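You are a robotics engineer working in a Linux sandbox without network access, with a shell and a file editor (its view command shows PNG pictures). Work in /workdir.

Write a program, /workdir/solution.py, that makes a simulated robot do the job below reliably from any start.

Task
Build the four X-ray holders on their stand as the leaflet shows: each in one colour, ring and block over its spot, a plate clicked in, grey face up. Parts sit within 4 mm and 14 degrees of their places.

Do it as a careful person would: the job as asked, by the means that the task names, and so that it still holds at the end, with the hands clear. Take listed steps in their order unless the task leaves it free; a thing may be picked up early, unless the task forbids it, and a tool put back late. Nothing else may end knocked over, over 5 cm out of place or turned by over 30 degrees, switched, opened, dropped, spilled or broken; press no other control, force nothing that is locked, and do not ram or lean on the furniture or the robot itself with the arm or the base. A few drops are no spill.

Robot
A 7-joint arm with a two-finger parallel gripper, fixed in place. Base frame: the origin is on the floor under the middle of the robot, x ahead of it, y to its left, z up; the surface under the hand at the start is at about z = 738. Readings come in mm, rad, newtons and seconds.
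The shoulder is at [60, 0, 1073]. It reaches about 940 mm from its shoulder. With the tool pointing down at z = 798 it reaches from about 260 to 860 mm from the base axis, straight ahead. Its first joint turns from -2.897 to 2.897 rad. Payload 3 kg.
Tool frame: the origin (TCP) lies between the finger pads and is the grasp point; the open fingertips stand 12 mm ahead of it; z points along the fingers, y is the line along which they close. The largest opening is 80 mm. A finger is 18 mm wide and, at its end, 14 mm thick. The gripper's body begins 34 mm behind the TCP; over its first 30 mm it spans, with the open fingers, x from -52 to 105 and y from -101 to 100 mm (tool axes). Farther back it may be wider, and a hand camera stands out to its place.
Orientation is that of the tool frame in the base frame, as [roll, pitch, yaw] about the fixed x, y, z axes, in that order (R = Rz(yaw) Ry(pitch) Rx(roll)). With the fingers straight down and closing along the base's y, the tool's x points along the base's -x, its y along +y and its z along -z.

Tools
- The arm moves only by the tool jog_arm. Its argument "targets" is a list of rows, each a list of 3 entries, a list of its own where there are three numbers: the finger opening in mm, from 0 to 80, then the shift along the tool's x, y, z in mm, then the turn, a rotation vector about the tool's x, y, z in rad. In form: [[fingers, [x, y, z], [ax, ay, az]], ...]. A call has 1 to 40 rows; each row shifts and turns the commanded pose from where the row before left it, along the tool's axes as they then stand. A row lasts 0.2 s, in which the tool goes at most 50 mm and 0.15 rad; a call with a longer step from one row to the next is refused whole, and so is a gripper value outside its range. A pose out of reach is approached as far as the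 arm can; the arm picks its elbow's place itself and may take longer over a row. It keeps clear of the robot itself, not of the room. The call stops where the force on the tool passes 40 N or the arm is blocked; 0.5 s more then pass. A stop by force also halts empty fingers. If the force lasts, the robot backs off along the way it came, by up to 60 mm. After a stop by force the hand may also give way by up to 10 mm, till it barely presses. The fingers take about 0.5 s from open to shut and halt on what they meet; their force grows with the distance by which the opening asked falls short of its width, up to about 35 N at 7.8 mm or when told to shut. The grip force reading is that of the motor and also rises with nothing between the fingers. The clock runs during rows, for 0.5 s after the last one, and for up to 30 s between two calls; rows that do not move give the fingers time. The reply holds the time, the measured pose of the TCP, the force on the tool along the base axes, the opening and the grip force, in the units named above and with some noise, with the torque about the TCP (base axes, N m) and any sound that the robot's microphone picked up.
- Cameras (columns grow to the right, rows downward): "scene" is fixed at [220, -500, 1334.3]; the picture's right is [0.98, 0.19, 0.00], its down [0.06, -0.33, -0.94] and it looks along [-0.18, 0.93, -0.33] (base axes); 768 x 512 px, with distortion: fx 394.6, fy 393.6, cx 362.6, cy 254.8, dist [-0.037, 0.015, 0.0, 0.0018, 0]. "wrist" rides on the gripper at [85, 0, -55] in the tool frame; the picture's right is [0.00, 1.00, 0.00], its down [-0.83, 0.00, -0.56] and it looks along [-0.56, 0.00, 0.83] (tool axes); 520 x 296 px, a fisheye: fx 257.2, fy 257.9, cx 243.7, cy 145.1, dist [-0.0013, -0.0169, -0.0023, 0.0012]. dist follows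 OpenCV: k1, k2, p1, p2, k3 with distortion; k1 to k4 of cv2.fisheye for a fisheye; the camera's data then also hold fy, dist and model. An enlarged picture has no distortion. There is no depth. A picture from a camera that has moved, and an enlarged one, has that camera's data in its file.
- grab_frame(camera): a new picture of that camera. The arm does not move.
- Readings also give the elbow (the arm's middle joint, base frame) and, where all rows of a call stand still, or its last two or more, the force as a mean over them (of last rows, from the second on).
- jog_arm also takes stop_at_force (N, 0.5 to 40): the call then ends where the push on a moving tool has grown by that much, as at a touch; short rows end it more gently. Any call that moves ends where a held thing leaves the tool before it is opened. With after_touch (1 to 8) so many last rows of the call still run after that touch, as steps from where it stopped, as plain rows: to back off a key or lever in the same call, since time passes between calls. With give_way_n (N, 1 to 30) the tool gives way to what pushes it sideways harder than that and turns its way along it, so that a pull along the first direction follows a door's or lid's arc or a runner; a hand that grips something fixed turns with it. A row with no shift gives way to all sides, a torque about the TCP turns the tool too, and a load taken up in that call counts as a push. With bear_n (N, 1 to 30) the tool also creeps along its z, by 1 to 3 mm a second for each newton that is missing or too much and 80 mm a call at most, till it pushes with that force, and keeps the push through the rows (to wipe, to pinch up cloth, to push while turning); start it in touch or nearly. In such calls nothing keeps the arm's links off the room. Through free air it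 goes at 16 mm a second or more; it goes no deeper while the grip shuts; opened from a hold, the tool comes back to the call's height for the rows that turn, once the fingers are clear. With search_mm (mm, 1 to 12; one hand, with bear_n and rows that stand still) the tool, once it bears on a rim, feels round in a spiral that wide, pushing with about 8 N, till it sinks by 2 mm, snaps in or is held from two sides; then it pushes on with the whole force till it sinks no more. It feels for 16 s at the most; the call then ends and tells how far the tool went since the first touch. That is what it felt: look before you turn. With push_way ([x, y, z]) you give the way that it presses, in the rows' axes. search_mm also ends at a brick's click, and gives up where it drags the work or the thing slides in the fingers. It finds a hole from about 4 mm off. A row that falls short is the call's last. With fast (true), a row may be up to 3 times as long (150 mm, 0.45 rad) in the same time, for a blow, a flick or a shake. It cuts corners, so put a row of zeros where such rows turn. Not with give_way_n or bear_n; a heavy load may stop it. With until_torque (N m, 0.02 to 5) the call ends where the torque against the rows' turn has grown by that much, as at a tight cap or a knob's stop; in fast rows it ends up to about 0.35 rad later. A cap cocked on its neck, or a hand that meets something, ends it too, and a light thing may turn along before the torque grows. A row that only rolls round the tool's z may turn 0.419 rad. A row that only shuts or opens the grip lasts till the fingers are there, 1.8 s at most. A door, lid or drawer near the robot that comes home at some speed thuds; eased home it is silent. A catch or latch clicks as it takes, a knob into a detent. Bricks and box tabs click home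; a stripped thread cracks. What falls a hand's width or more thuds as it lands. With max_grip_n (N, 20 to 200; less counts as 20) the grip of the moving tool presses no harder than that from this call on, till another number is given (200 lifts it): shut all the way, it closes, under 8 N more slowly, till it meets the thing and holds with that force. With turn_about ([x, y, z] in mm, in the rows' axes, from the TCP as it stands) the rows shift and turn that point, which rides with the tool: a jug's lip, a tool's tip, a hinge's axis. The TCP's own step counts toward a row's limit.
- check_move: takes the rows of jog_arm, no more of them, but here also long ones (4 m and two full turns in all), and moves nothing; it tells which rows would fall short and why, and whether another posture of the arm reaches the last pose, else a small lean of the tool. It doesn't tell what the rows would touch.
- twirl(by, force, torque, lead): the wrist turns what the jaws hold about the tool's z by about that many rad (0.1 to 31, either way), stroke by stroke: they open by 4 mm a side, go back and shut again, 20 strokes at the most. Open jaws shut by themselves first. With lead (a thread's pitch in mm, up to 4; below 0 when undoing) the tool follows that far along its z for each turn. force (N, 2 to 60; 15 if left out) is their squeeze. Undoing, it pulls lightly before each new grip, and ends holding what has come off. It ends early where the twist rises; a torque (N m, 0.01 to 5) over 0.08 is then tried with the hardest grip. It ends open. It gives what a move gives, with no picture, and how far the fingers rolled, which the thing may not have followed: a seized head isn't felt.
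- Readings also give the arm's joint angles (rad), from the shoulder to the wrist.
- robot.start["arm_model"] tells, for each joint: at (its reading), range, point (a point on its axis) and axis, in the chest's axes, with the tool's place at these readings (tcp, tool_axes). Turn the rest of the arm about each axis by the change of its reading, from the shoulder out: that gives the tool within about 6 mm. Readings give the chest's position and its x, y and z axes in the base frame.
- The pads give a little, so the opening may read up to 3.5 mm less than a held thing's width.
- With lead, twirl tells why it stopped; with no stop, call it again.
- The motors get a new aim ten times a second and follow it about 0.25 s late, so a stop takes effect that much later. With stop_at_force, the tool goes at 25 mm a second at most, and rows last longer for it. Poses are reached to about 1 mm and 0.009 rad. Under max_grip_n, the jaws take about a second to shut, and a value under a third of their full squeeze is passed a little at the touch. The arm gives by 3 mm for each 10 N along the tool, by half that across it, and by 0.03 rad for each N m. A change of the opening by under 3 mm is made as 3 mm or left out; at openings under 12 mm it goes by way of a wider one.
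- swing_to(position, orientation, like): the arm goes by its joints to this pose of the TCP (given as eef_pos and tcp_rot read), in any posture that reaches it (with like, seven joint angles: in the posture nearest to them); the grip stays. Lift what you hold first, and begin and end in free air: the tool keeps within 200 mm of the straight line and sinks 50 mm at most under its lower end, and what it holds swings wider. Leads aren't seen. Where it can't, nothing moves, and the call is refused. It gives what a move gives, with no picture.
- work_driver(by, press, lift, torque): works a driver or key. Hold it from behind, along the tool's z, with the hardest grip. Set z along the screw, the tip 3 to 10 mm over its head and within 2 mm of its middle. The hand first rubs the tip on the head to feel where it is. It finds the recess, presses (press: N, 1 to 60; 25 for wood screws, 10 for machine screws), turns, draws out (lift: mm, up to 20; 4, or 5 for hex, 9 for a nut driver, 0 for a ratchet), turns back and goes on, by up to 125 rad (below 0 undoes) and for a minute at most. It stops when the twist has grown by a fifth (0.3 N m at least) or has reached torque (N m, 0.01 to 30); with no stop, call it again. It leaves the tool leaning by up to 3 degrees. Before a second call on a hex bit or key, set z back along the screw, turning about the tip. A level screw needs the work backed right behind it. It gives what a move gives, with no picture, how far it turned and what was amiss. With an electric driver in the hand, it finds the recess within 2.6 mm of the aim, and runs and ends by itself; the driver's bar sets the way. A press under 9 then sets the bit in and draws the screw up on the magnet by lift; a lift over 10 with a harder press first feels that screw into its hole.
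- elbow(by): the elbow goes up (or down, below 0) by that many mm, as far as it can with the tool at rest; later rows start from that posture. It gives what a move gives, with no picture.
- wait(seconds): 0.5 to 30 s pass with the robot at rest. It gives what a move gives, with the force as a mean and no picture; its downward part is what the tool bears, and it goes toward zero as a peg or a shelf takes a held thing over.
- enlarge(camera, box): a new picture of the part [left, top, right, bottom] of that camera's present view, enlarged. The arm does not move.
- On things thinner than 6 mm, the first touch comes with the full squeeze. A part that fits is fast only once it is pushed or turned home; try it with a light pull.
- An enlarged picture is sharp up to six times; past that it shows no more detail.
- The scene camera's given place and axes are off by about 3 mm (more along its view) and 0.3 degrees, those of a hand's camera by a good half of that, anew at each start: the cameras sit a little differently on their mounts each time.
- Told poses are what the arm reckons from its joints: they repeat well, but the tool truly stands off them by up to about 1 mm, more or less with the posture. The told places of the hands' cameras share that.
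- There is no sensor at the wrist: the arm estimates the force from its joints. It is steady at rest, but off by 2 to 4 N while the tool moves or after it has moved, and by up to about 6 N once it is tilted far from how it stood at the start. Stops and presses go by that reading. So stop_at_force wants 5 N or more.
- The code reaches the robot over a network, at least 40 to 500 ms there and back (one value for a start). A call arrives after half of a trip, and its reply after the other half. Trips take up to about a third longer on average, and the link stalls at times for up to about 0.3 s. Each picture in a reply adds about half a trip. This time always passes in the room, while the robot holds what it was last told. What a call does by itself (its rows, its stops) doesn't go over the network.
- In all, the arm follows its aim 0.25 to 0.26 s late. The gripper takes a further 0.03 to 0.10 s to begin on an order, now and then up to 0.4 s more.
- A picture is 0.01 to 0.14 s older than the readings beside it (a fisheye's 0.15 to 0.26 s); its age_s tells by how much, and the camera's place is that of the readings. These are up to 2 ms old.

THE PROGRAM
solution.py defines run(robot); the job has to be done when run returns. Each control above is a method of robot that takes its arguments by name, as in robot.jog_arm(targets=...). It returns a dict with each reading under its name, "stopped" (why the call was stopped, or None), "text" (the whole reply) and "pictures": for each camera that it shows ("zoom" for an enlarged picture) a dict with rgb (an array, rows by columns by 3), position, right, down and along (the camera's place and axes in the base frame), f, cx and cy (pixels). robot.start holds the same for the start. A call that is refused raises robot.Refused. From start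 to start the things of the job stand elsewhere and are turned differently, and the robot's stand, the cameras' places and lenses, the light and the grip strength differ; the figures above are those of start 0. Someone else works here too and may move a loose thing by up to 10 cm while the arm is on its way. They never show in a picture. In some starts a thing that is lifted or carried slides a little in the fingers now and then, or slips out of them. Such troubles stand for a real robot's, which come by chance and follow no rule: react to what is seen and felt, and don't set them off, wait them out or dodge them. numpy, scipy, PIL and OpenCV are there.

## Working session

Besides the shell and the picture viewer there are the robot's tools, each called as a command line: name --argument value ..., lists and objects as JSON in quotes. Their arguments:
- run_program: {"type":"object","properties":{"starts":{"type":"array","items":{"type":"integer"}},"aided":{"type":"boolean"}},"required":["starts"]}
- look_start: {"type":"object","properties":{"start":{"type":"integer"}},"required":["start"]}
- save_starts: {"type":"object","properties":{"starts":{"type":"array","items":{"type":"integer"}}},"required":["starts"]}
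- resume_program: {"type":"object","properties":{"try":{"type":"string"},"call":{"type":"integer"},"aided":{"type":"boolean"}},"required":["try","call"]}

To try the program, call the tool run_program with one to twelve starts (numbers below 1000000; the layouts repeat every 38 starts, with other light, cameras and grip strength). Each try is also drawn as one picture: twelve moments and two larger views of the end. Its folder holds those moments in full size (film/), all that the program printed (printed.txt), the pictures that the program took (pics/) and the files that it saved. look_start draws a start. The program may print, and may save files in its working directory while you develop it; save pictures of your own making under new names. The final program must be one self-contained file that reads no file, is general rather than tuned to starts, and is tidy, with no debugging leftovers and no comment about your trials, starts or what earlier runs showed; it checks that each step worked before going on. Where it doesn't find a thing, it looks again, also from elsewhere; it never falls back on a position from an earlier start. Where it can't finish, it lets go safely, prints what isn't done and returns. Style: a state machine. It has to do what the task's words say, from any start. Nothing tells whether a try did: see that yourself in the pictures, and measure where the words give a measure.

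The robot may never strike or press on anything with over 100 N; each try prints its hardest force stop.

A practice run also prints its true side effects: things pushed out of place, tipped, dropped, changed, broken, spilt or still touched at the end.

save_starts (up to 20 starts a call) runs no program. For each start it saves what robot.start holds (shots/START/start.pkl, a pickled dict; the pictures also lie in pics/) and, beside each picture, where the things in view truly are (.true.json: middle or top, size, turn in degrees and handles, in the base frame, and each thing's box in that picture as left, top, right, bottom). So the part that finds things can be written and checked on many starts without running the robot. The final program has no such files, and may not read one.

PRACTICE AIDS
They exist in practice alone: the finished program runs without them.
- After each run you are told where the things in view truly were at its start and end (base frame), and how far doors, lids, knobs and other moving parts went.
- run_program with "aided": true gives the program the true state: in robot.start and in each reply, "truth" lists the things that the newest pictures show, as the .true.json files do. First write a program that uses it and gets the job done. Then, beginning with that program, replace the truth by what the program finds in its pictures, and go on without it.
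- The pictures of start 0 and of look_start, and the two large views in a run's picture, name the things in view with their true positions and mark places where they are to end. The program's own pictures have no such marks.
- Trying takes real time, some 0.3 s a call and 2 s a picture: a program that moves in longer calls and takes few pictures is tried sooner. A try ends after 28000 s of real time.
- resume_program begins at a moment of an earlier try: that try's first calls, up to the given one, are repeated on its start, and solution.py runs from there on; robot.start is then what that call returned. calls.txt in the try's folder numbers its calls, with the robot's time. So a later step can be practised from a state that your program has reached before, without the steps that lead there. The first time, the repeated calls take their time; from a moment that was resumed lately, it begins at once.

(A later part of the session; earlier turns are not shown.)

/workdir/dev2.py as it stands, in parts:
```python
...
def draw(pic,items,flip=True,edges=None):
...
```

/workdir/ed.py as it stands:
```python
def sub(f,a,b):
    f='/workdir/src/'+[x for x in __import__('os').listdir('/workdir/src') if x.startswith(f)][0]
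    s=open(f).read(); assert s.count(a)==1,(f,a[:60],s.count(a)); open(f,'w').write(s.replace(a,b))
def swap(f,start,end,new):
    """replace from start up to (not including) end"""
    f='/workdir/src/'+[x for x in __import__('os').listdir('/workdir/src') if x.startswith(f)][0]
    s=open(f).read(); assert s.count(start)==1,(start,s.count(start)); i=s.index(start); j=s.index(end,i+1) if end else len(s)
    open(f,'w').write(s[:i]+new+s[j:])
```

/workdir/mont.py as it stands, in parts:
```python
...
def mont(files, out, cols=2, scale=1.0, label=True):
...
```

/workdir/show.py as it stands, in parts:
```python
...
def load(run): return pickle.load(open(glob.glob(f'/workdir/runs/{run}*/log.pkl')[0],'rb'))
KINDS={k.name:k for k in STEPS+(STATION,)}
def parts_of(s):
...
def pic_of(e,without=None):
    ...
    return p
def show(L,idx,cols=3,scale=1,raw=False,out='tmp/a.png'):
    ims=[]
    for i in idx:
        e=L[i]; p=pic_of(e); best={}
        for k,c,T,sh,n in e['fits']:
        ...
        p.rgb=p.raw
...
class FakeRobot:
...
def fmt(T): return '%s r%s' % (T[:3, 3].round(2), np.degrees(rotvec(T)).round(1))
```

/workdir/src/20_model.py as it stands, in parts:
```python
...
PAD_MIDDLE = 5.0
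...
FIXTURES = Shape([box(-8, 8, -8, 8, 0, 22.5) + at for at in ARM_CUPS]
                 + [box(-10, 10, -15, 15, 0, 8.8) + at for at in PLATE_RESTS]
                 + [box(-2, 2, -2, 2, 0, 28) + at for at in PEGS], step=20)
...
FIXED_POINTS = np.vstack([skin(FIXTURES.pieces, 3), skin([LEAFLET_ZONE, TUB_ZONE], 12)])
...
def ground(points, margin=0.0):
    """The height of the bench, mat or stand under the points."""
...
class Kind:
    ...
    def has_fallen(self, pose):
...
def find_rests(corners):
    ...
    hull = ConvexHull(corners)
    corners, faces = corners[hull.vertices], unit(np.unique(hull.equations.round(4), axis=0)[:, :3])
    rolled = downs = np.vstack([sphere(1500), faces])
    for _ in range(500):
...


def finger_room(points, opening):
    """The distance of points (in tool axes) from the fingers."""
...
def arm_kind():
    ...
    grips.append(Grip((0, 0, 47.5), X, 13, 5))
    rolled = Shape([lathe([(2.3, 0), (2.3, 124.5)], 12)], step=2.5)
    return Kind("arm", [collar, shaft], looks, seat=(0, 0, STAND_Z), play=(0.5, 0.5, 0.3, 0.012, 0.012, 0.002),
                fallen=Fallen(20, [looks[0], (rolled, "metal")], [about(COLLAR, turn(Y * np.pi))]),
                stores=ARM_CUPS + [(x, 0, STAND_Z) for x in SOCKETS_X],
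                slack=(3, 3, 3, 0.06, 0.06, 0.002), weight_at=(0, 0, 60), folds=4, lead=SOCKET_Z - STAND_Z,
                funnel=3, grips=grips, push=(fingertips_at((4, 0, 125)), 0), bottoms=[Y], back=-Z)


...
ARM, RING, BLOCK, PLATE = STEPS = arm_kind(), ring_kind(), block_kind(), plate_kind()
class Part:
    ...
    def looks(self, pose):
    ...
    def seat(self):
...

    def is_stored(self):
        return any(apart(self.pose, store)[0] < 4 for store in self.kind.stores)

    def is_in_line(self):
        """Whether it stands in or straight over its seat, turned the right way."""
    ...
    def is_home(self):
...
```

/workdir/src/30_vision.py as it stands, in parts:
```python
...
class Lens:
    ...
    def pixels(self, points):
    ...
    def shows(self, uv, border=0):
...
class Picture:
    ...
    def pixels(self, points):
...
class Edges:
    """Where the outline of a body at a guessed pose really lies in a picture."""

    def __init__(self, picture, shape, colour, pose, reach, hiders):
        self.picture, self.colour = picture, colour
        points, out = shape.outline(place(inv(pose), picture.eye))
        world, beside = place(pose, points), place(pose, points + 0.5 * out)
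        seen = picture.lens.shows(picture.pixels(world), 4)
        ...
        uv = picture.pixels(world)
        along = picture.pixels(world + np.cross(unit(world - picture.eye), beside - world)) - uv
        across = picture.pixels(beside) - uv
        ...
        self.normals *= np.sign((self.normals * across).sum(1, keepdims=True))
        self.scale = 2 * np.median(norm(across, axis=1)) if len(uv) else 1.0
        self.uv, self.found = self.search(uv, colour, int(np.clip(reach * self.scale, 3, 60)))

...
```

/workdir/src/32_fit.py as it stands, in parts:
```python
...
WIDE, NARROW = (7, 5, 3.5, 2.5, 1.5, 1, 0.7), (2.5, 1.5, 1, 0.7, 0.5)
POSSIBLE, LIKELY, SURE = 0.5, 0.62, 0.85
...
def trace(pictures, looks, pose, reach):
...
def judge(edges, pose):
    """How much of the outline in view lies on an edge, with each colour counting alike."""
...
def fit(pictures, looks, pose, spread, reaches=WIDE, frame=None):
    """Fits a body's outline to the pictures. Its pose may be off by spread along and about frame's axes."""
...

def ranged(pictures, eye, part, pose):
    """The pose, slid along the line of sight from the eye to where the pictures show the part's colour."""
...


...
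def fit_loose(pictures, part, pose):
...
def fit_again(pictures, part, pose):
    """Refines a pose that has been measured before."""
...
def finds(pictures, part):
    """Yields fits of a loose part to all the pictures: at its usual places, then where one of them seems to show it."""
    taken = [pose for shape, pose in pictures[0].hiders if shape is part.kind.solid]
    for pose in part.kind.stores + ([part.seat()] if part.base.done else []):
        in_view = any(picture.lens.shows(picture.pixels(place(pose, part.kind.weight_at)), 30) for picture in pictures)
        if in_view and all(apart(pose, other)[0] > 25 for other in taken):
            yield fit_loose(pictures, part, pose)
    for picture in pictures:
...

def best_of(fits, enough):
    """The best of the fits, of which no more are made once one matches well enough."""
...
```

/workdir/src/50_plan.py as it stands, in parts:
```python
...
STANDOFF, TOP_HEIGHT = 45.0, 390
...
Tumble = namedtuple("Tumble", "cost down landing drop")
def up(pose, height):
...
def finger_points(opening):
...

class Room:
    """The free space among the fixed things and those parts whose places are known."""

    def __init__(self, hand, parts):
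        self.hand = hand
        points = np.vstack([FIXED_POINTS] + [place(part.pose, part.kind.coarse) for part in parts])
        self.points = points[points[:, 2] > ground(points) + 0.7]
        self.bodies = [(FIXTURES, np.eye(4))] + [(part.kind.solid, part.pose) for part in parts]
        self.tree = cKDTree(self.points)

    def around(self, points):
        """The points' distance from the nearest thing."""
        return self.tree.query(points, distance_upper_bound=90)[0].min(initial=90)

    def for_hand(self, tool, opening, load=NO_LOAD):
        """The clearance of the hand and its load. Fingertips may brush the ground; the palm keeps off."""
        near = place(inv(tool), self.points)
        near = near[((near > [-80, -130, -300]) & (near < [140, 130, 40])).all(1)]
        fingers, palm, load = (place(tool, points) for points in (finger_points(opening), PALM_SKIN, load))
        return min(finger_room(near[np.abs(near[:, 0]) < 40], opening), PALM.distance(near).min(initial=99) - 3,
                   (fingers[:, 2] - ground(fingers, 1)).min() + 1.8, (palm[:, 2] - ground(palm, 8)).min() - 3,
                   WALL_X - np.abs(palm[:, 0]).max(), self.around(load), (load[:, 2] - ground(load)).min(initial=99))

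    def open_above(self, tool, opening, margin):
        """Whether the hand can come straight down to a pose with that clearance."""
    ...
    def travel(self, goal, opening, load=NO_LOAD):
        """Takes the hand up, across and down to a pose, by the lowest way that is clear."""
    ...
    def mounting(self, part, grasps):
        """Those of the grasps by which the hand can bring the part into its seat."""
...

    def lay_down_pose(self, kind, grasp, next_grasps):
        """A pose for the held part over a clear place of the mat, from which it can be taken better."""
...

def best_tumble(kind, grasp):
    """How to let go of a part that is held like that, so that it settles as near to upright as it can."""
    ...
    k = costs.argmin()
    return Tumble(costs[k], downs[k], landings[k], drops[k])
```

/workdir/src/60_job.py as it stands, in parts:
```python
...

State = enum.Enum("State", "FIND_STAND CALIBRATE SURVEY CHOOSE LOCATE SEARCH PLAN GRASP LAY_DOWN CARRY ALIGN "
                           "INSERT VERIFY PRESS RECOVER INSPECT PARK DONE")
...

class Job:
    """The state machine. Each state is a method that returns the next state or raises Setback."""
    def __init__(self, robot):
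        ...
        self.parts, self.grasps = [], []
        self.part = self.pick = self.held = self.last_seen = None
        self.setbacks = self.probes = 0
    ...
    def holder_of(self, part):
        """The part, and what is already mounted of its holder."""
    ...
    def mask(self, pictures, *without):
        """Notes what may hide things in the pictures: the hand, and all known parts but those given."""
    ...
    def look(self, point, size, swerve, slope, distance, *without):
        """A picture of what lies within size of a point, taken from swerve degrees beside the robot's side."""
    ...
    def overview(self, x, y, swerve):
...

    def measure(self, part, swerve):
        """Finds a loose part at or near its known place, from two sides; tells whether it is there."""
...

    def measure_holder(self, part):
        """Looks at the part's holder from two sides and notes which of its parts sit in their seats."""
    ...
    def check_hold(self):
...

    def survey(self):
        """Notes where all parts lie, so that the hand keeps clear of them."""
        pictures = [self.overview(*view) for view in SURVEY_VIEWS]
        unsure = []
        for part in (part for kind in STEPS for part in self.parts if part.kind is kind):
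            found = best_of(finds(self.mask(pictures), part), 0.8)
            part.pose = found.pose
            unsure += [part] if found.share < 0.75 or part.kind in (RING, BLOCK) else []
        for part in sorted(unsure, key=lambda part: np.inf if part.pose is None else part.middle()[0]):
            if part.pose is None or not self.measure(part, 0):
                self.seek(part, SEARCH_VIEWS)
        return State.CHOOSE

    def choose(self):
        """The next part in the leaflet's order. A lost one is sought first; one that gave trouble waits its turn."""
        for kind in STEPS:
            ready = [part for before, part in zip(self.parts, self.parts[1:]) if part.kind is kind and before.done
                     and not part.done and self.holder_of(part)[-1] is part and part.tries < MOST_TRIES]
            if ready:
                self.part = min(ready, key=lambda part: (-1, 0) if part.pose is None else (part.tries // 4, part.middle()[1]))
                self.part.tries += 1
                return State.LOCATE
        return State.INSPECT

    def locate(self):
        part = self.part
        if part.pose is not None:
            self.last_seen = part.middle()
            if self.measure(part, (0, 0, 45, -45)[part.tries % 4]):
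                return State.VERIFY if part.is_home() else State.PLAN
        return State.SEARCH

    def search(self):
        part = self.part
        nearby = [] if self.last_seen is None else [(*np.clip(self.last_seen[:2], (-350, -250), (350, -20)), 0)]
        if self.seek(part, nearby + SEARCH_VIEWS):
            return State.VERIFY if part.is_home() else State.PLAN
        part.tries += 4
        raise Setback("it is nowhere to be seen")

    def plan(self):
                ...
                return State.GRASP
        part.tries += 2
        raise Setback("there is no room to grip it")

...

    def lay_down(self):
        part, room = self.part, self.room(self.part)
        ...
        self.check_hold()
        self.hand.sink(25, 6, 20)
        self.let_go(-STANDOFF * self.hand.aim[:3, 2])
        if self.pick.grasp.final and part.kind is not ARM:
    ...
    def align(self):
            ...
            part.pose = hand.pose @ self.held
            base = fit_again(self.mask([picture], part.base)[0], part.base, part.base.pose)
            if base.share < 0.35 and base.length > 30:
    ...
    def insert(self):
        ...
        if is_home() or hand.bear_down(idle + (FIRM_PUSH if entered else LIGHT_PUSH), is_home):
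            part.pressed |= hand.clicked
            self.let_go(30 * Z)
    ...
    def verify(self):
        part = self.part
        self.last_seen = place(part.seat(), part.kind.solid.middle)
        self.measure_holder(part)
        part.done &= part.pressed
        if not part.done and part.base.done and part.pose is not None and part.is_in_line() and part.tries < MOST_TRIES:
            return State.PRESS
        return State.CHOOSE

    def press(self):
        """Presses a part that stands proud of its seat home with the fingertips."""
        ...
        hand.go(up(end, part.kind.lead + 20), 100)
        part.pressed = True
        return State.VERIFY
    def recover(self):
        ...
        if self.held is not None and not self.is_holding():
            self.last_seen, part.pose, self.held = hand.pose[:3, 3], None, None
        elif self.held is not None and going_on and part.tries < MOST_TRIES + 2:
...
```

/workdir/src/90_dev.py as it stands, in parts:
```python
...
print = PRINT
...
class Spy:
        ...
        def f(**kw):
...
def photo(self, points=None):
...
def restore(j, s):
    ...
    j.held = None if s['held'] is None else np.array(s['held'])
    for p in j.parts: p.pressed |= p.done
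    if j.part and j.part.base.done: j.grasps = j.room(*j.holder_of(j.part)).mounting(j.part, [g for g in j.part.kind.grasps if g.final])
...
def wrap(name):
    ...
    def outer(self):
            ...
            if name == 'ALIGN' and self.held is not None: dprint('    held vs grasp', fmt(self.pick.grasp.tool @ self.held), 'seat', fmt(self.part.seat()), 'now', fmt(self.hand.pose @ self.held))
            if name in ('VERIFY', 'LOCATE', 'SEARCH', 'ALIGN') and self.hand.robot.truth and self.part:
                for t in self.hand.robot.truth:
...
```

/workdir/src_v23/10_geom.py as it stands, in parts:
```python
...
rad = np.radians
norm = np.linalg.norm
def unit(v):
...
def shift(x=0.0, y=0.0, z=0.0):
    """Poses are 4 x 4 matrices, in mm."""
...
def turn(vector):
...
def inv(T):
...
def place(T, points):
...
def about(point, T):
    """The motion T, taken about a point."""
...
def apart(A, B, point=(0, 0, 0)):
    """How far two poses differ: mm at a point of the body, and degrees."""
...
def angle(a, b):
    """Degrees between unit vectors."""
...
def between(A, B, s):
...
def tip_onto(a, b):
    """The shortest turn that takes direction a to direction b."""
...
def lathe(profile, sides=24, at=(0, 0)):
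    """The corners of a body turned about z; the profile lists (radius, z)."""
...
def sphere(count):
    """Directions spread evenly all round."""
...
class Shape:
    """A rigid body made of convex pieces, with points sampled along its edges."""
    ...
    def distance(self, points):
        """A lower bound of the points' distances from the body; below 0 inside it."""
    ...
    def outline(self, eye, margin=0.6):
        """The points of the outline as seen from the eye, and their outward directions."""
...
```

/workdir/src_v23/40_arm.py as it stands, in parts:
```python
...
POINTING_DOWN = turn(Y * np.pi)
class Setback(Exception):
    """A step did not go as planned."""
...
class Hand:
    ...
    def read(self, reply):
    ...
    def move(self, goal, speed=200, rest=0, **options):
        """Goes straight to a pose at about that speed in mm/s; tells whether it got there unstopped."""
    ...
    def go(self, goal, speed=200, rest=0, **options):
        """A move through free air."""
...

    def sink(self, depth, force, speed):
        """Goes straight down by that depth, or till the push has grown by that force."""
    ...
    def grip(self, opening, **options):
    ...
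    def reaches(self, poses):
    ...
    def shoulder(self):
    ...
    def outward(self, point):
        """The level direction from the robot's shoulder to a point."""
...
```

```bash
cd /workdir && cat > tmp/e.py <<'EOF'
from ed import *
sub('32','''    taken = [pose for shape, pose in pictures[0].hiders if shape is part.kind.solid]
    for pose in part.kind.stores + ([part.seat()] if part.base.done else []):
        in_view = any(picture.lens.shows(picture.pixels(place(pose, part.kind.weight_at)), 30) for picture in pictures)
        if in_view and all(apart(pose, other)[0] > 25 for other in taken):
''','''    solid = part.kind.solid
    taken = [pose for shape, pose in pictures[0].hiders if shape is solid]
    for pose in part.kind.stores + ([part.seat()] if part.base.done else []):
        in_view = any(picture.lens.shows(picture.pixels(place(pose, solid.middle)), 30) for picture in pictures)
        if in_view and all(apart(pose, other, solid.middle)[0] > 25 for other in taken):
''')
swap('50','class Room:','    def for_hand','''class Room:
    """The free space among the fixed things and the parts. A part that is missing may be on its seat."""

    def __init__(self, hand, parts):
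        self.hand = hand
        known = [(part.kind, part.pose) for part in parts if part.pose is not None]
        feared = [(part.kind, up(part.seat(), height)) for part in parts if part.pose is None and part.base.done
                  for height in (0, part.kind.lead)]
        points = np.vstack([FIXED_POINTS] + [place(pose, kind.coarse) for kind, pose in known + feared])
        self.points = points[points[:, 2] > ground(points) + 0.7]
        self.bodies = [(FIXTURES, np.eye(4))] + [(kind.solid, pose) for kind, pose in known]
        self.tree = cKDTree(self.points)

    def around(self, points):
        """The points' distance from the nearest thing."""
        return self.tree.query(points, distance_upper_bound=90)[0].min(initial=90)

    def admits(self, kind, pose, depth):
        """Whether a part at that pose would reach no deeper than that into the ground or another thing."""
        points = place(pose, kind.coarse)
        return (points[:, 2] > ground(points, -depth) - depth).all() and all(
            shape.distance(place(inv(at), points)).min() > -depth for shape, at in self.bodies)

''')
swap('50','    def lay_down_pose','def best_tumble','''    def lay_down_pose(self, kind, grasp, finals):
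        """A pose for the held part over a clear place of the mat, from which it can be taken better."""
        tool, tumble = grasp.tool, best_tumble(kind, grasp)
        held = tip_onto(tumble.down, -Z) @ shift(*-kind.solid.middle)
        landed = tip_onto(held[:3, :3] @ tumble.landing, -Z) @ held
        held, landed = (up(pose, drop - place(pose, kind.solid.corners)[:, 2].min())
                        for pose, drop in ((held, tumble.drop), (landed, 0)))
        better = finals if is_easy(kind, tumble) else [other for other, after in tumbles(kind) if is_easy(kind, after)]
        spots = [np.array([x, y, 0.0]) for x in range(-290, 291, 20) for y in range(-230, 0, 20)]
        spots = sorted((spot for spot in spots if ground(spot, 45) == 0), key=lambda spot: (
            0.03 * norm(spot - self.hand.pose[:3, 3]) + 0.08 * norm(spot - self.hand.shoulder())
            - min(self.around([spot + 10 * Z]), kind.solid.radius + 20)))
        for spot in spots[:12] + spots[12:60:6]:
            places = [shift(*spot) @ turn(Z * yaw) for yaw in rad(np.arange(0, 360, 20))]
            places.sort(key=lambda at: angle((at @ landed)[:3, :3] @ kind.back, self.hand.outward(spot)))
            for at, easy in zip(places, self.hand.reaches(np.array(places) @ held @ tool)[1]):
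                points = place(at @ held, kind.coarse)
                if not easy or ground(points, -3).any() or ground(points, 10).any() or self.around(points) < 10:
                    continue
                if all(self.open_above(at @ held @ tool @ shift(z=-back), grasp.width + 10, 1.2)
                       for back in (0, 20, STANDOFF)) and any(self.picks(kind, at @ landed, better, 1.5)):
                    return at @ held
        return None

    def shove(self, kind, pose):
        """A level stroke of the shut fingers that pushes a part into the open: its first and last pose."""
        points, middle = place(pose, kind.coarse), place(pose, kind.weight_at)
        wishes = []
        for heading, length in itertools.product(rad(np.arange(0, 360, 15)), (12, 25, 45)):
            way = turn(Z * heading)[:3, 0]
            passed = [points + way * s for s in np.linspace(5, length, length // 4)]
            end = middle + way * length
            if all(self.around(p) > 1 and (p[:, 2] > ground(p) - 2).all() for p in passed) and end[1] > min(-280, middle[1]):
                astray = norm(end[:2] - np.clip(end[:2], (-280, -230), (280, -170)))
                wishes.append((0.5 * astray - min(self.around(passed[-1]), 22), heading, length))
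        axes = [(lean / 5 + abs(np.sin(yaw)), turn(Z * yaw) @ turn(-Y * rad(lean)) @ POINTING_DOWN)
                for yaw in rad(np.arange(0, 360, 30)) for lean in (0, 20, 40, 55)]
        for (_, heading, length), (_, tool) in sorted(itertools.product(sorted(wishes)[:20], axes), key=lambda s: s[0][0] + s[1][0]):
            way, tool = turn(Z * heading)[:3, 0], shift(*middle[:2]) @ turn(Z * heading) @ tool
            tool = up(tool, -place(tool, finger_points(0))[:, 2].min())
            for height in np.arange(max(points[:, 2].min(), ground(middle)) + 0.8, points[:, 2].max() - 1.5, 3)[:6]:
                stroke = self.stroke(up(tool, height), way, length, points)
                if stroke:
                    return stroke
        return None

    def stroke(self, tool, way, length, points):
        """The ends of a clear stroke through a pose that starts behind the points and moves them by that length."""
        def at(distance):
            return shift(*way * distance) @ tool

        touch = next((s for s in range(-80, 10, 2) if finger_room(place(inv(at(s)), points), 0) < 1), None)
        if touch is None or not all(self.for_hand(at(s), 0) > 1.5 for s in np.linspace(touch - 5, touch + length, 9)):
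            return None
        ends = at(touch - 5), at(touch + length)
        beside = all(finger_room(place(inv(up(ends[0], height)), points), 0) > 1 for height in range(0, 100, 10))
        return beside and all(self.open_above(end, 0, 1.5) for end in ends) and self.hand.reaches(ends)[1].all() and ends


''')
swap('50','    return Tumble(costs[k]',None,'''    return Tumble(costs[k], downs[k], landings[k], drops[k])


@functools.cache
def tumbles(kind):
    """All grasps of a kind as ways to lay it down, each with its best tumble."""
    pairs = [(grasp, best_tumble(kind, grasp)) for grasp in kind.grasps]
    return [(grasp._replace(cost=2 * grasp.cost + tumble.cost, final=False), tumble) for grasp, tumble in pairs]


def is_easy(kind, tumble):
    """Whether the part will then lie so that it can be taken and mounted."""
    return angle(tumble.landing, kind.bottoms[0]) < 25
''')
# ---- job
swap('60','State = enum.Enum','class Job:','''State = enum.Enum("State", "FIND_STAND CALIBRATE SURVEY SEARCH CHOOSE LOCATE PLAN SHOVE GRASP LAY_DOWN CARRY ALIGN "
                           "INSERT VERIFY PRESS RECOVER INSPECT PARK DONE")
MOST_TRIES, MOST_SETBACKS = 20, 80
LIGHT_PUSH, FIRM_PUSH = 10, 29
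IN_HAND = (1.2, 0.5, 8, 0.015, 0.15, 0.03)
PROBES = [(0, 0), (0, 0), (0, 1), (0, -1), (1, 0), (-1, 0)]
SURVEY_VIEWS = [(-250, -120, 0), (250, -120, 0), (0, -150, 0)]
SEARCH_VIEWS = [(0, -20, 0), (-150, -200, 0), (200, -200, 0), (0, -20, 70), (0, -20, -70), (330, 40, 0), (420, -200, 0),
                (-400, -150, 0), (-200, 40, 0)]


''')
sub('60','self.part = self.pick = self.held = self.last_seen = None','self.part = self.pick = self.held = None')
swap('60','    def measure(self, part, swerve):','    def measure_holder','''    def missing(self):
        return [part for kind in STEPS for part in self.parts
                if part.kind is kind and part.pose is None and part.tries < MOST_TRIES]

    def find(self, part, pictures, depth, enough):
        """The best fit of a loose part that lies where it can: at most by depth inside other things."""
        room, known = self.room(part), [] if part.pose is None else [fit_loose(pictures, part, part.pose)]
        return best_of((found for found in itertools.chain(known, finds(pictures, part)) if found.share > POSSIBLE and (
            part.is_stored(found.pose) or room.admits(part.kind, found.pose, depth))), enough)

    def measure(self, part, swerve):
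        """Finds a loose part at or near its known place, from two sides; tells whether it is there."""
        kind = part.kind
        for _ in range(2):
            slope, middle = 48 if kind is ARM and part.pose[2, 2] > 0.7 else 28, part.middle()
            pictures = [self.look(middle, kind.solid.radius + 22, swerve + side, slope, 220, part) for side in (-25, 25)]
            found = self.find(part, pictures[::-1], 3, 0.9)
            part.pose = above_ground(kind, found.pose) if found.share > LIKELY else None
            if part.pose is None or norm(part.middle() - middle) < 25:
                break
        return part.pose is not None

    def take_note(self, pictures, swerve):
        """Finds the missing parts that the pictures show; those that are not plainly in store get a closer look."""
        unsure = []
        for part in self.missing():
            found = self.find(part, self.mask(pictures), 8, 0.8)
            part.pose = found.pose
            if found.pose is not None and (found.share < 0.75 or not part.is_stored(found.pose)):
                unsure.append(part)
        for part in sorted(unsure, key=lambda part: part.middle()[0]):
            self.measure(part, swerve)

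    def measure_held(self, *also):
        """Measures how the part lies in the fingers, where it may have slid or swung; returns the picture if it shows."""
        hand, part = self.hand, self.part
        self.check_hold()
        corners = place(hand.pose @ self.held, part.kind.solid.corners)
        picture = self.photo(np.vstack([corners + 8 * way for way in sphere(12)] + [corners - 20 * Z, *also]), part)
        pads = picture.tool @ shift(z=PAD_MIDDLE)
        plumb = pads @ turn(Y * np.arctan2(pads[2, 0], pads[2, 2]))
        slips = sorted(itertools.product(range(-72, 73, 6), range(0, 25, 6)), key=lambda slip: abs(slip[0]) + slip[1])
        poses = [up(pads @ turn(Y * rad(swing)) @ shift(z=-PAD_MIDDLE) @ self.held, -slide) for swing, slide in slips]
        found = best_of((fit([picture], part.looks(pose), pose, IN_HAND, WIDE[1:] + (0.5,), plumb) for pose in poses), SURE)
        if found.share < LIKELY:
            return None
        self.held = inv(picture.tool) @ found.pose
        return picture

''')
swap('60','    def survey(self):','    def lay_down(self):','''    def survey(self):
        """Notes where all loose parts lie, so that the hand keeps clear of them. Any of them may have moved."""
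        pictures = [self.overview(*view) for view in SURVEY_VIEWS]
        for part in self.parts:
            if not part.done and part.pose is not None:
                found = fit_again(self.mask(pictures, part), part, part.pose)
                part.pose = None if found.share < LIKELY and found.length > 40 else part.pose
        self.take_note(pictures, 0)
        return State.SEARCH if self.missing() else State.CHOOSE

    def search(self):
        """Looks from other places for the parts that are still missing."""
        for x, y, swerve in SEARCH_VIEWS:
            swerve += (0, 20, -20)[self.setbacks % 3]
            self.take_note([self.overview(x, y, swerve + side) for side in (-25, 25)], swerve)
            if not self.missing():
                return State.CHOOSE
        for self.part in self.missing():
            self.part.tries += 7
        raise Setback("it is nowhere to be seen")

    def choose(self):
        """The next part in the leaflet's order. A lost one comes first; one that gave trouble waits its turn."""
        for kind in STEPS:
            ready = [part for before, part in zip(self.parts, self.parts[1:]) if part.kind is kind and before.done
                     and not part.done and self.holder_of(part)[-1] is part and part.tries < MOST_TRIES]
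            if ready:
                self.part = min(ready, key=lambda part: (-1, 0) if part.pose is None else (part.tries // 6, part.middle()[1]))
                self.part.tries += 1
                return State.LOCATE
        return State.INSPECT

    def locate(self):
        part = self.part
        if part.pose is None or not self.measure(part, (0, 0, 45, -45)[part.tries % 4]):
            return State.SURVEY
        return State.VERIFY if part.is_in_line() and (part.is_home() or part.presses < 2) else State.PLAN

    def plan(self):
        """Chooses a grip that can mount the part, or else one that can lay it down better."""
        part, kind, room = self.part, self.part.kind, self.room(self.part)
        if part.misses >= 3:
            return State.SHOVE
        self.grasps = self.room(*self.holder_of(part)).mounting(part, [grasp for grasp in kind.grasps if grasp.final])
        for margin in (1.2, 0.3):
            picks = list(itertools.islice(room.picks(kind, part.pose, self.grasps, margin), 12))
            if picks:
                self.pick = min(picks, key=lambda pick: pick.cost)
                return State.GRASP
            for self.pick in itertools.islice(room.picks(kind, part.pose, [grasp for grasp, _ in tumbles(kind)], margin), 16):
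                if room.lay_down_pose(kind, self.pick.grasp, self.grasps) is not None:
                    return State.GRASP
        return State.SHOVE

    def shove(self):
        """Pushes a part that can't be gripped where it lies gently into the open."""
        hand, part = self.hand, self.part
        part.misses = 0
        stroke = self.room(part).shove(part.kind, part.pose)
        if not stroke:
            part.tries += 2
            raise Setback("there is no room to grip it or to push it free")
        self.room().travel(up(stroke[0], 30), 0)
        hand.approach(stroke[0])
        hand.move(up(stroke[1], hand.aim[2, 3] - stroke[0][2, 3]), 20, rest=1, stop_at_force=7)
        hand.go(up(between(hand.aim, stroke[0], 0.15), 30), 60)
        return State.CHOOSE

    def grasp(self):
        hand, part, pick = self.hand, self.part, self.pick
        part.misses += 1
        self.room().travel(pick.pose @ pick.grasp.tool @ shift(z=-STANDOFF), pick.opening)
        found = fit_again([self.photo(part.middle() + (part.kind.solid.radius + 5) * sphere(30), part)], part, pick.pose)
        if found.share < LIKELY or apart(found.pose, pick.pose, pick.grasp.tool[:3, 3])[0] > 3:
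            raise Setback("it has moved")
        hand.approach(found.pose @ pick.grasp.tool)
        hand.grip(0, max_grip_n=20 if part.kind is PLATE else 200)
        self.check_hold()
        self.held, part.misses, part.presses = inv(hand.pose) @ found.pose, 0, 0
        hand.go(up(hand.aim, 35), 50)
        return State.CARRY if pick.grasp.final else State.LAY_DOWN

''')
sub('60','''        self.hand.sink(25, 6, 20)
''','''        if self.hand.sink(20, 6, 25):
            self.hand.sink(4.5, 6, 6)
''')
sub('60','fit_again(self.mask([picture], part.base)[0], part.base','fit_again(self.mask([picture], part.base), part.base')
sub('60','part.pressed |= hand.clicked','part.latched |= hand.clicked')
swap('60','        self.last_seen = place(part.seat()','    def press','''        self.measure_holder(part)
        part.done &= part.latched
        if not part.done and part.base.done and part.pose is not None and part.is_in_line() and part.presses < 2:
            return State.PRESS
        return State.CHOOSE

''')
sub('60','        part.tries += 2\n        end = part.seat() @ tool','        part.presses += 1\n        end = part.seat() @ tool')
sub('60','part.pressed = True','part.latched = True')
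sub('60','self.last_seen, part.pose, self.held = hand.pose[:3, 3], None, None','part.pose = self.held = None')
sub('20','''    def is_stored(self):
        return any(apart(self.pose, store)[0] < 4 for store in self.kind.stores)
''','''    def is_stored(self, pose):
        """Whether a pose is in or just over a place that is made to hold it."""
        offsets = [(pose - store)[:3, 3] for store in self.kind.stores + ([self.seat()] if self.base.done else [])]
        return pose[2, 2] > 0.99 and any(norm(off[:2]) < 4 and -4 < off[2] < self.kind.lead for off in offsets)
''')
sub('32','''def ranged(''','''def above_ground(kind, pose):
    """The pose, raised by as much as the part would reach into the ground."""
    points = place(pose, kind.coarse)
    return shift(z=max(0, (ground(points, -3) - points[:, 2]).max())) @ pose


def ranged(''')
sub('40','''    def sink(self''','''    def approach(self, goal):
        """Goes gently to a pose at which the fingertips may just touch the ground, and eases off if they do."""
        near = between(goal, self.aim, min(1, 5 / max(apart(goal, self.aim)[0], 1)))
        if not (self.move(near, 25, stop_at_force=8) and self.move(goal, 8, rest=1, stop_at_force=8)):
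            if apart(self.pose, goal)[0] > 2.5:
                raise Setback("the fingers met something")
            self.move(shift(z=0.3) @ self.pose)

    def sink(self''')
sub('90','p.pressed |= p.done','p.latched |= p.done')
sub('90',"('VERIFY', 'LOCATE', 'SEARCH', 'ALIGN')","('VERIFY', 'LOCATE', 'SEARCH', 'SURVEY', 'ALIGN')")
EOF
./py tmp/e.py; cat > evfind.py <<'EOF'
"""evfind.py RUN [kinds] : re-finds parts in the last picture pair of each LOCATE/SEARCH from scratch; compares with the truth"""
from show import *
import re
np.set_printoptions(precision=1,suppress=True,linewidth=200)
run=sys.argv[1]; kinds=sys.argv[2].split(',') if len(sys.argv)>2 else list(KINDS)
L=load(run)['log']; txt=open(glob.glob(f'runs/{run}*/detail.txt')[0]).read()
for m in re.finditer(r"^(LOCATE|SEARCH) the (\w+) holder's (\w+) calls (\d+)-(\d+).*\n((?:    .*\n)*)",txt,re.M):
    st,c,k,a,b,body=m.groups(); idx=[i for i,e in enumerate(L) if int(a)<e['n']<=int(b)][-2:]
    tr=[(np.array(x.split(),float),t) for x,t in re.findall(r'TRUTH \[(.*?)\] tilt (\d+)',body)]
    if k not in kinds or len(idx)<2 or not tr: continue
    e=L[idx[1]]; j=Job(FakeRobot()); j.parts=parts_of(e['snap']); part=[p for p in j.parts if p.colour==c and p.kind.name==k][0]
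    if part.pose is not None and part.is_stored(part.pose) and tr[0][1]=='0' and 'all' not in sys.argv: continue
    part.pose=None; pics=[pic_of(L[i]) for i in idx[::-1]]
    for p in pics: p.hand=p.hiders
    t0=time.time(); f=j.find(part,j.mask(pics,part),3,0.9)
    mine=None if f.pose is None else place(f.pose,part.kind.solid.middle); t=min(tr,key=lambda t:0 if mine is None else norm(t[0]-mine))
    print(idx,c,k,'truth',t[0],t[1],'share %.2f n%s'%(f.share,f.length),'' if mine is None else 'err %s tilt %.0f'%(mine-t[0],angle(f.pose[:3,2],Z)),'%.1fs'%(time.time()-t0))
EOF
(./py evfind.py 024_start4 arm,plate > tmp/o1 2>&1 &  ./py evfind.py 024_start5 arm,plate > tmp/o2 2>&1; wait); cat tmp/o1 tmp/o2
```

```text
[30, 31] orange arm truth [   9.8 -126.3    5.7] 93 share 0.73 n348 err [-1.5  0.4  0. ] tilt 93 2.0s
[36, 37] orange arm truth [ 272.9 -187.7    5.7] 93 share 0.00 ninf  2.0s
[45, 46] green arm truth [ 3.5 15.8 19.7] 116 share 0.77 n343 err [-0.1 -1.3 -0.1] tilt 120 5.1s
[48, 49] orange arm truth [ 271.9 -191.1    5.7] 93 share 0.92 n367 err [-0.7  0.3  0.4] tilt 94 0.5s
[71, 72] green arm truth [ 4.9 15.6 18.7] 116 share 0.68 n355 err [-2.8  1.1  3.6] tilt 100 5.6s
[74, 75] green arm truth [ 4.9 15.6 18.7] 116 share 0.64 n324 err [ 12.6 -21.5  13.7] tilt 58 4.8s
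[77, 78] orange arm truth [ 271.9 -191.1    5.7] 93 share 0.77 n355 err [-0.6  1.1  0.6] tilt 94 1.9s
[84, 85] green arm truth [ 5.7 16.3 18.7] 115 share 0.69 n336 err [-1.4  1.1 -0.3] tilt 115 4.0s
[87, 88] green arm truth [ 5.7 16.3 18.7] 115 share 0.79 n296 err [-1.4  0.2  0.9] tilt 115 3.4s
[92, 93] green arm truth [ 5.7 16.3 18.7] 115 share 0.74 n341 err [-2.6  0.5  1.8] tilt 106 6.0s
[96, 97] green arm truth [ 5.7 16.3 18.7] 115 share 0.81 n288 err [-1.1  0.3  0.8] tilt 115 3.6s
[99, 100] green arm truth [ 5.7 16.3 18.7] 115 share 0.70 n348 err [-0.8  0.3 -0.1] tilt 114 4.8s
[102, 103] green arm truth [ 5.7 16.3 18.7] 115 share 0.67 n324 err [ 12.2 -21.9  13.7] tilt 58 5.0s
[105, 106] green arm truth [ 5.7 16.3 18.7] 115 share 0.76 n331 err [-1.3  0.1  0.3] tilt 116 4.9s
[108, 109] green arm truth [ 5.7 16.3 18.7] 115 share 0.80 n290 err [-1.4  0.3  0.9] tilt 115 4.0s
[203, 204] purple plate truth [ 116.4 -133.5    9.7] 0 share 0.52 n291 err [-80.   -4.1   9.2] tilt 45 1.1s
[206, 207] purple plate truth [ 268.5 -147.4    0.7] 180 share 0.99 n416 err [-0.6  1.6 -0.5] tilt 179 0.7s
[210, 211] purple plate truth [ 189.5 -232.5    0.7] 180 share 0.90 n416 err [-0.6  0.8  1. ] tilt 177 0.8s
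[221, 222] purple plate truth [ 171.2 -230.7    0.7] 180 share 0.57 n308 err [-57.8  15.6   6.9] tilt 2 1.3s
[247, 248] purple plate truth [ 171.2 -230.7    0.7] 180 share 0.85 n416 err [-0.8  1.   0.8] tilt 177 1.5s
[253, 254] purple plate truth [ 151.7 -233.7    0.7] 0 share 1.00 n308 err [-0.2  0.4  0.9] tilt 0 0.7s
[256, 257] purple plate truth [ 151.7 -233.7    0.7] 0 share 1.00 n308 err [-0.1  0.5  0.8] tilt 0 0.7s
[259, 260] purple plate truth [ 151.7 -233.7    0.7] 0 share 1.00 n308 err [-0.3  0.4  1. ] tilt 0 0.4s
[32, 33] green arm truth [ 73.4 -13.6  18.2] 96 share 0.74 n353 err [-2.2 -0.1  1.9] tilt 90 1.7s
[42, 43] green arm truth [ 289.5 -191.5    4.2] 93 share 0.92 n371 err [-0.5  1.2  1.1] tilt 93 0.5s
[60, 61] purple arm truth [41.5  0.6 75.2] 0 share 0.00 ninf  0.1s
[70, 71] purple arm truth [41.5  0.6 75.2] 0 share 0.00 ninf  0.1s
[80, 81] purple arm truth [41.5  0.6 75.2] 0 share 0.00 ninf  0.1s
[86, 87] teal arm truth [ 288.5 -193.5    4.2] 93 share 0.88 n363 err [-0.   1.   0.9] tilt 95 2.2s
[91, 92] teal arm truth [ 290.1 -192.3    4.2] 93 share 0.68 n355 err [-1.2  1.3  2.2] tilt 87 2.1s
[97, 98] teal arm truth [ 229.6 -166.5    4.2] 93 share 0.97 n327 err [-1.6 -0.4  1.9] tilt 93 0.5s
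[100, 101] teal arm truth [ 229.6 -166.5    4.2] 93 share 0.89 n336 err [-1.8  0.2  1. ] tilt 94 2.0s
[104, 105] teal arm truth [ 293.1 -204.     4.2] 93 share 0.72 n362 err [-0.   0.4  0.8] tilt 94 2.2s
[110, 111] teal arm truth [ 289.6 -177.3    4.2] 93 share 0.72 n357 err [-1.6  0.2  1.4] tilt 94 2.1s
[113, 114] teal arm truth [ 289.6 -177.3    4.2] 93 share 0.80 n357 err [-1.3  0.8  0.3] tilt 93 2.1s
[117, 118] teal arm truth [ 275.2 -191.4    4.2] 93 share 0.90 n352 err [-1.  -0.4  2.3] tilt 93 1.8s
[121, 122] teal arm truth [ 291.  -190.2    4.2] 94 share 0.73 n362 err [-0.8  1.2  1. ] tilt 94 2.2s
[126, 127] teal arm truth [ 291.6 -191.     4.2] 93 share 0.67 n354 err [-1.3  1.2  1.4] tilt 87 2.0s
[131, 132] teal arm truth [ 291.  -190.2    4.2] 93 share 0.73 n357 err [-1.4  0.2  2. ] tilt 94 1.8s
[270, 271] green plate truth [  96.3 -136.3    5.2] 19 share 1.00 n308 err [-1.9  0.1  1.7] tilt 19 0.7s
[272, 273] green plate truth [  96.3 -136.3    5.2] 19 share 1.00 n308 err [-1.9  0.2  1.8] tilt 19 0.7s
[274, 275] green plate truth [  96.3 -136.3    5.2] 19 share 1.00 n308 err [-1.8  0.2  1.9] tilt 18 0.7s
[276, 277] green plate truth [  96.3 -136.3    5.2] 19 share 1.00 n308 err [-2.1  0.1  1.1] tilt 19 0.8s
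[278, 279] green plate truth [  96.3 -136.3    5.2] 19 share 1.00 n308 err [-2.  -0.1  1.8] tilt 19 0.6s
```

```bash
cd /workdir && cat > seefind.py <<'EOF'
"""seefind.py RUN colour kind i,j [i,j ...]"""
from show import *
run,c,k=sys.argv[1:4]; L=load(run)['log']; ims=[]
for pair in sys.argv[4:]:
    idx=[int(x) for x in pair.split(',')]
    j=Job(FakeRobot()); j.parts=parts_of(L[idx[-1]]['snap']); part=[p for p in j.parts if p.colour==c and p.kind.name==k][0]; part.pose=None
    pics=[pic_of(L[i]) for i in idx[::-1]]
    for p in pics: p.hand=p.hiders
    f=j.find(part,j.mask(pics,part),3,0.9)
    if f.pose is None: ims+=[draw(p,[]) for p in pics]; continue
    print(idx,f.share,fmt(f.pose))
    for p in pics:
        E=trace([p],part.looks(f.pose),f.pose,1.5); print('   ',[(e.colour,round(judge([e],f.pose).share,2)) for e in E])
        ims.append(draw(p,[(s,f.pose) for s,_ in part.looks(f.pose)],edges=E))
mont(ims,'tmp/a.png',2 if len(ims)<5 else 3,1.3 if len(ims)<5 else 1)
EOF
./py seefind.py 024_start5 teal arm 104,105 126,127
```

```text
[104, 105] 0.7163580246913581 [ 315.59 -261.8     8.78] r[  22.3 -119.5 -112.4]
    [('teal', np.float64(0.81)), ('metal', np.float64(0.54))]
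    [('teal', np.float64(0.95)), ('metal', np.float64(0.53))]
[126, 127] 0.670940170940171 [ 270.48 -130.59    2.49] r[86.3 14.1 14.7]
    [('teal', np.float64(0.92)), ('metal', np.float64(0.51))]
    [('teal', np.float64(0.88)), ('metal', np.float64(0.4))]
```

View /workdir/tmp/a.png

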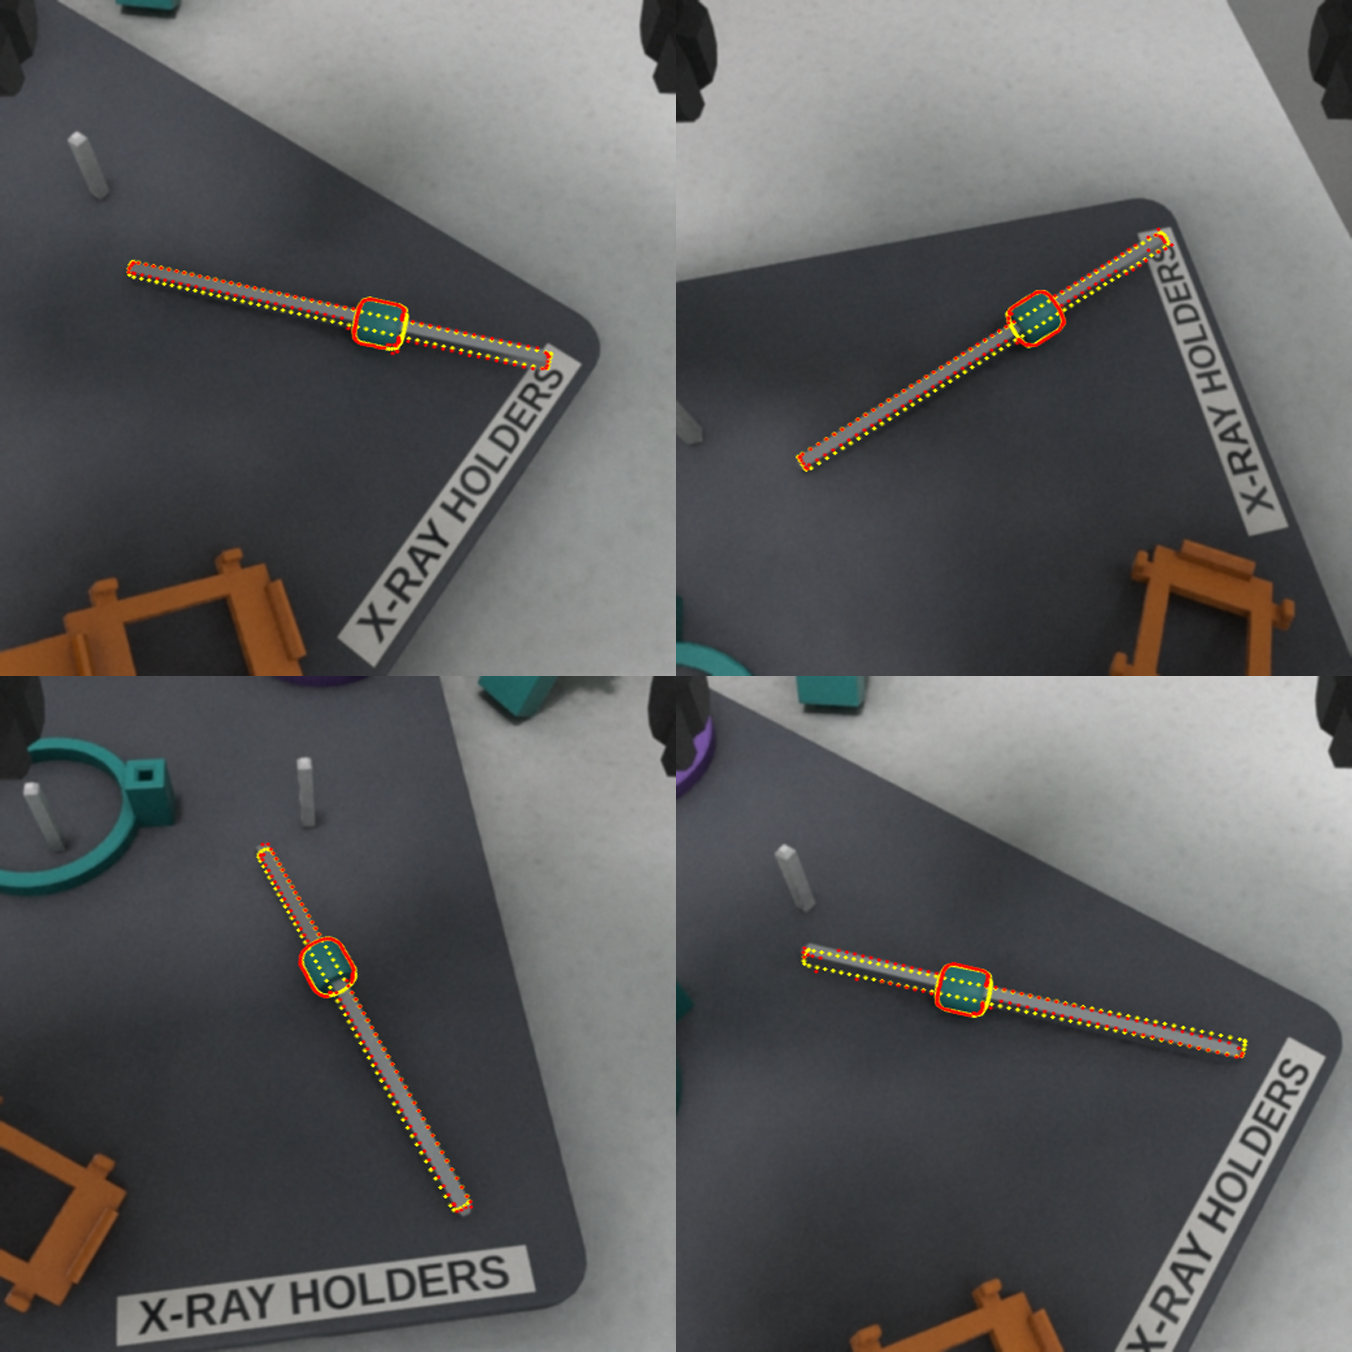

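```bash
cd /workdir && cat > tmp/e.py <<'EOF'
from ed import *
sub('20','''    rolled = Shape([lathe([(2.3, 0), (2.3, 124.5)], 12)], step=2.5)
''','')
sub('20','(rolled, "metal")','(looks[1][0], "lit metal")')
sub('30','''    """Where the outline of a body at a guessed pose really lies in a picture."""
''','''    """Where the outline of a body at a guessed pose really lies in a picture.

    Of "lit metal" only the upper side shows, and its width is known less well.
    """
''')
sub('30','''        points, out = shape.outline(place(inv(pose), picture.eye))
''','''        eye, leeway = (place(pose, shape.middle) + 15 * Z, 1.7) if colour == "lit metal" else (picture.eye, 1)
        points, out = shape.outline(place(inv(pose), eye))
''')
sub('30','self.scale = 2 * np.median','self.scale = 2 * leeway * np.median')
sub('30','np.cross(unit(world - picture.eye), beside - world)','np.cross(unit(world - eye), beside - world)')
EOF
./py tmp/e.py; (./py evfind.py 024_start4 arm > tmp/o1 2>&1 &  ./py evfind.py 024_start5 arm > tmp/o2 2>&1; wait); cat tmp/o1 tmp/o2
```

```text
[30, 31] orange arm truth [   9.8 -126.3    5.7] 93 share 0.76 n346 err [-1.6  0.4  0.1] tilt 92 1.8s
[36, 37] orange arm truth [ 272.9 -187.7    5.7] 93 share 0.00 ninf  1.7s
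[45, 46] green arm truth [ 3.5 15.8 19.7] 116 share 0.84 n344 err [-0.5 -0.4  0.6] tilt 115 5.1s
[48, 49] orange arm truth [ 271.9 -191.1    5.7] 93 share 0.86 n370 err [-0.8  0.4 -0.2] tilt 95 2.0s
[71, 72] green arm truth [ 4.9 15.6 18.7] 116 share 0.69 n355 err [ 16.8 -21.5   8.2] tilt 79 5.0s
[74, 75] green arm truth [ 4.9 15.6 18.7] 116 share 0.77 n335 err [-0.6  1.7 -0.4] tilt 115 4.7s
[77, 78] orange arm truth [ 271.9 -191.1    5.7] 93 share 0.93 n356 err [-0.9  0.8  1.4] tilt 91 0.5s
[84, 85] green arm truth [ 5.7 16.3 18.7] 115 share 0.75 n333 err [-0.9 -0.1  1. ] tilt 116 4.2s
[87, 88] green arm truth [ 5.7 16.3 18.7] 115 share 0.80 n294 err [-1.3  0.3  0.8] tilt 115 3.7s
[92, 93] green arm truth [ 5.7 16.3 18.7] 115 share 0.81 n332 err [-0.9  0.4  0.2] tilt 115 6.1s
[96, 97] green arm truth [ 5.7 16.3 18.7] 115 share 0.84 n288 err [-1.1  0.4  0.5] tilt 115 4.1s
[99, 100] green arm truth [ 5.7 16.3 18.7] 115 share 0.76 n333 err [-0.2 -0.  -0.1] tilt 118 4.6s
[102, 103] green arm truth [ 5.7 16.3 18.7] 115 share 0.80 n335 err [-1.1  1.  -0.5] tilt 115 5.1s
[105, 106] green arm truth [ 5.7 16.3 18.7] 115 share 0.73 n335 err [-1.4  1.1 -0.4] tilt 114 4.5s
[108, 109] green arm truth [ 5.7 16.3 18.7] 115 share 0.82 n288 err [-1.3  0.5  0.7] tilt 115 4.0s
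[32, 33] green arm truth [ 73.4 -13.6  18.2] 96 share 0.81 n347 err [-2.3 -0.5  0.4] tilt 97 1.6s
[42, 43] green arm truth [ 289.5 -191.5    4.2] 93 share 0.79 n369 err [-0.7  0.9  1. ] tilt 92 2.0s
[60, 61] purple arm truth [41.5  0.6 75.2] 0 share 0.00 ninf  0.1s
[70, 71] purple arm truth [41.5  0.6 75.2] 0 share 0.00 ninf  0.1s
[80, 81] purple arm truth [41.5  0.6 75.2] 0 share 0.00 ninf  0.1s
[86, 87] teal arm truth [ 288.5 -193.5    4.2] 93 share 0.81 n358 err [-0.8  0.5  1.7] tilt 92 2.0s
[91, 92] teal arm truth [ 290.1 -192.3    4.2] 93 share 0.84 n355 err [-1.7  0.3  3.4] tilt 89 1.8s
[97, 98] teal arm truth [ 229.6 -166.5    4.2] 93 share 0.91 n326 err [-1.4 -0.2  1.8] tilt 93 0.5s
[100, 101] teal arm truth [ 229.6 -166.5    4.2] 93 share 0.79 n344 err [-1.5  0.1  1.1] tilt 92 1.8s
[104, 105] teal arm truth [ 293.1 -204.     4.2] 93 share 0.92 n358 err [-0.4  0.4  1.2] tilt 91 0.5s
[110, 111] teal arm truth [ 289.6 -177.3    4.2] 93 share 0.74 n352 err [-1.4  0.5  1.4] tilt 92 2.0s
[113, 114] teal arm truth [ 289.6 -177.3    4.2] 93 share 0.72 n352 err [-1.4  0.3  1.7] tilt 93 2.0s
[117, 118] teal arm truth [ 275.2 -191.4    4.2] 93 share 0.92 n353 err [-0.9 -0.   1.6] tilt 93 0.6s
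[121, 122] teal arm truth [ 291.  -190.2    4.2] 94 share 0.90 n358 err [-2.3  0.6  3.5] tilt 88 0.5s
[126, 127] teal arm truth [ 291.6 -191.     4.2] 93 share 0.85 n355 err [-1.7  0.4  2.2] tilt 89 1.8s
[131, 132] teal arm truth [ 291.  -190.2    4.2] 93 share 0.92 n356 err [-1.6 -0.   2.6] tilt 92 0.8s
```

```bash
cd /workdir && cat > tmp/e.py <<'EOF'
from ed import *
sub('20','''    corners, faces = corners[hull.vertices], unit(np.unique(hull.equations.round(4), axis=0)[:, :3])
''','''    corners, planes = corners[hull.vertices], np.unique(hull.equations.round(5), axis=0)
    feet = -planes[:, :3] * planes[:, 3:]
    faces = unit(feet[(feet @ planes[:, :3].T + planes[:, 3]).max(1) < 1e-3])
''')
sub('20','slack=(3, 3, 3, 0.06, 0.06, 0.002)','slack=(3, 3, 3, 0.12, 0.12, 0.002)')
swap('32','def above_ground','def ranged','')
sub('50','''    def for_hand(''','''    def settled(self, kind, pose):
        """A measured pose kept out of the ground, and set exactly on it if the part lies free there."""
        points, down = place(pose, kind.coarse), -pose[2, :3]
        rest, floor = kind.landings[(kind.landings @ down).argmax()], ground(points)
        free = self.around(points) > 3 and np.ptp(floor) == 0 and (points[:, 2] - floor).min() < 3 and angle(down, rest) < 8
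        if free:
            pose = pose @ about(kind.looks[0][0].middle, tip_onto(rest, down))
            points = place(pose, kind.coarse)
        depth = (ground(points, -3) - points[:, 2]).max()
        return up(pose, depth if free else max(depth, 0))

    def for_hand(''')
swap('60','            slope, middle = 48 if kind','            if part.pose is None or norm','''            middle, views = part.middle(), [(-25, 28), (25, 28)]
            if kind is ARM:
                views = views + [(0, 0)] if kind.has_fallen(part.pose) else [(-25, 48), (25, 48)]
            pictures = [self.look(middle, kind.solid.radius + 22, swerve + side, slope, 220, part) for side, slope in views]
            found = self.find(part, pictures[::-1], 3, 0.9)
            part.pose = self.room(part).settled(kind, found.pose) if found.share > LIKELY else None
''')
sub('60','from two sides; tells whether it is there','from several sides; tells whether it is there')
EOF
./py tmp/e.py; ./py seefind.py 024_start4 orange arm 36,37 30,31
```

```text
(no output)
```

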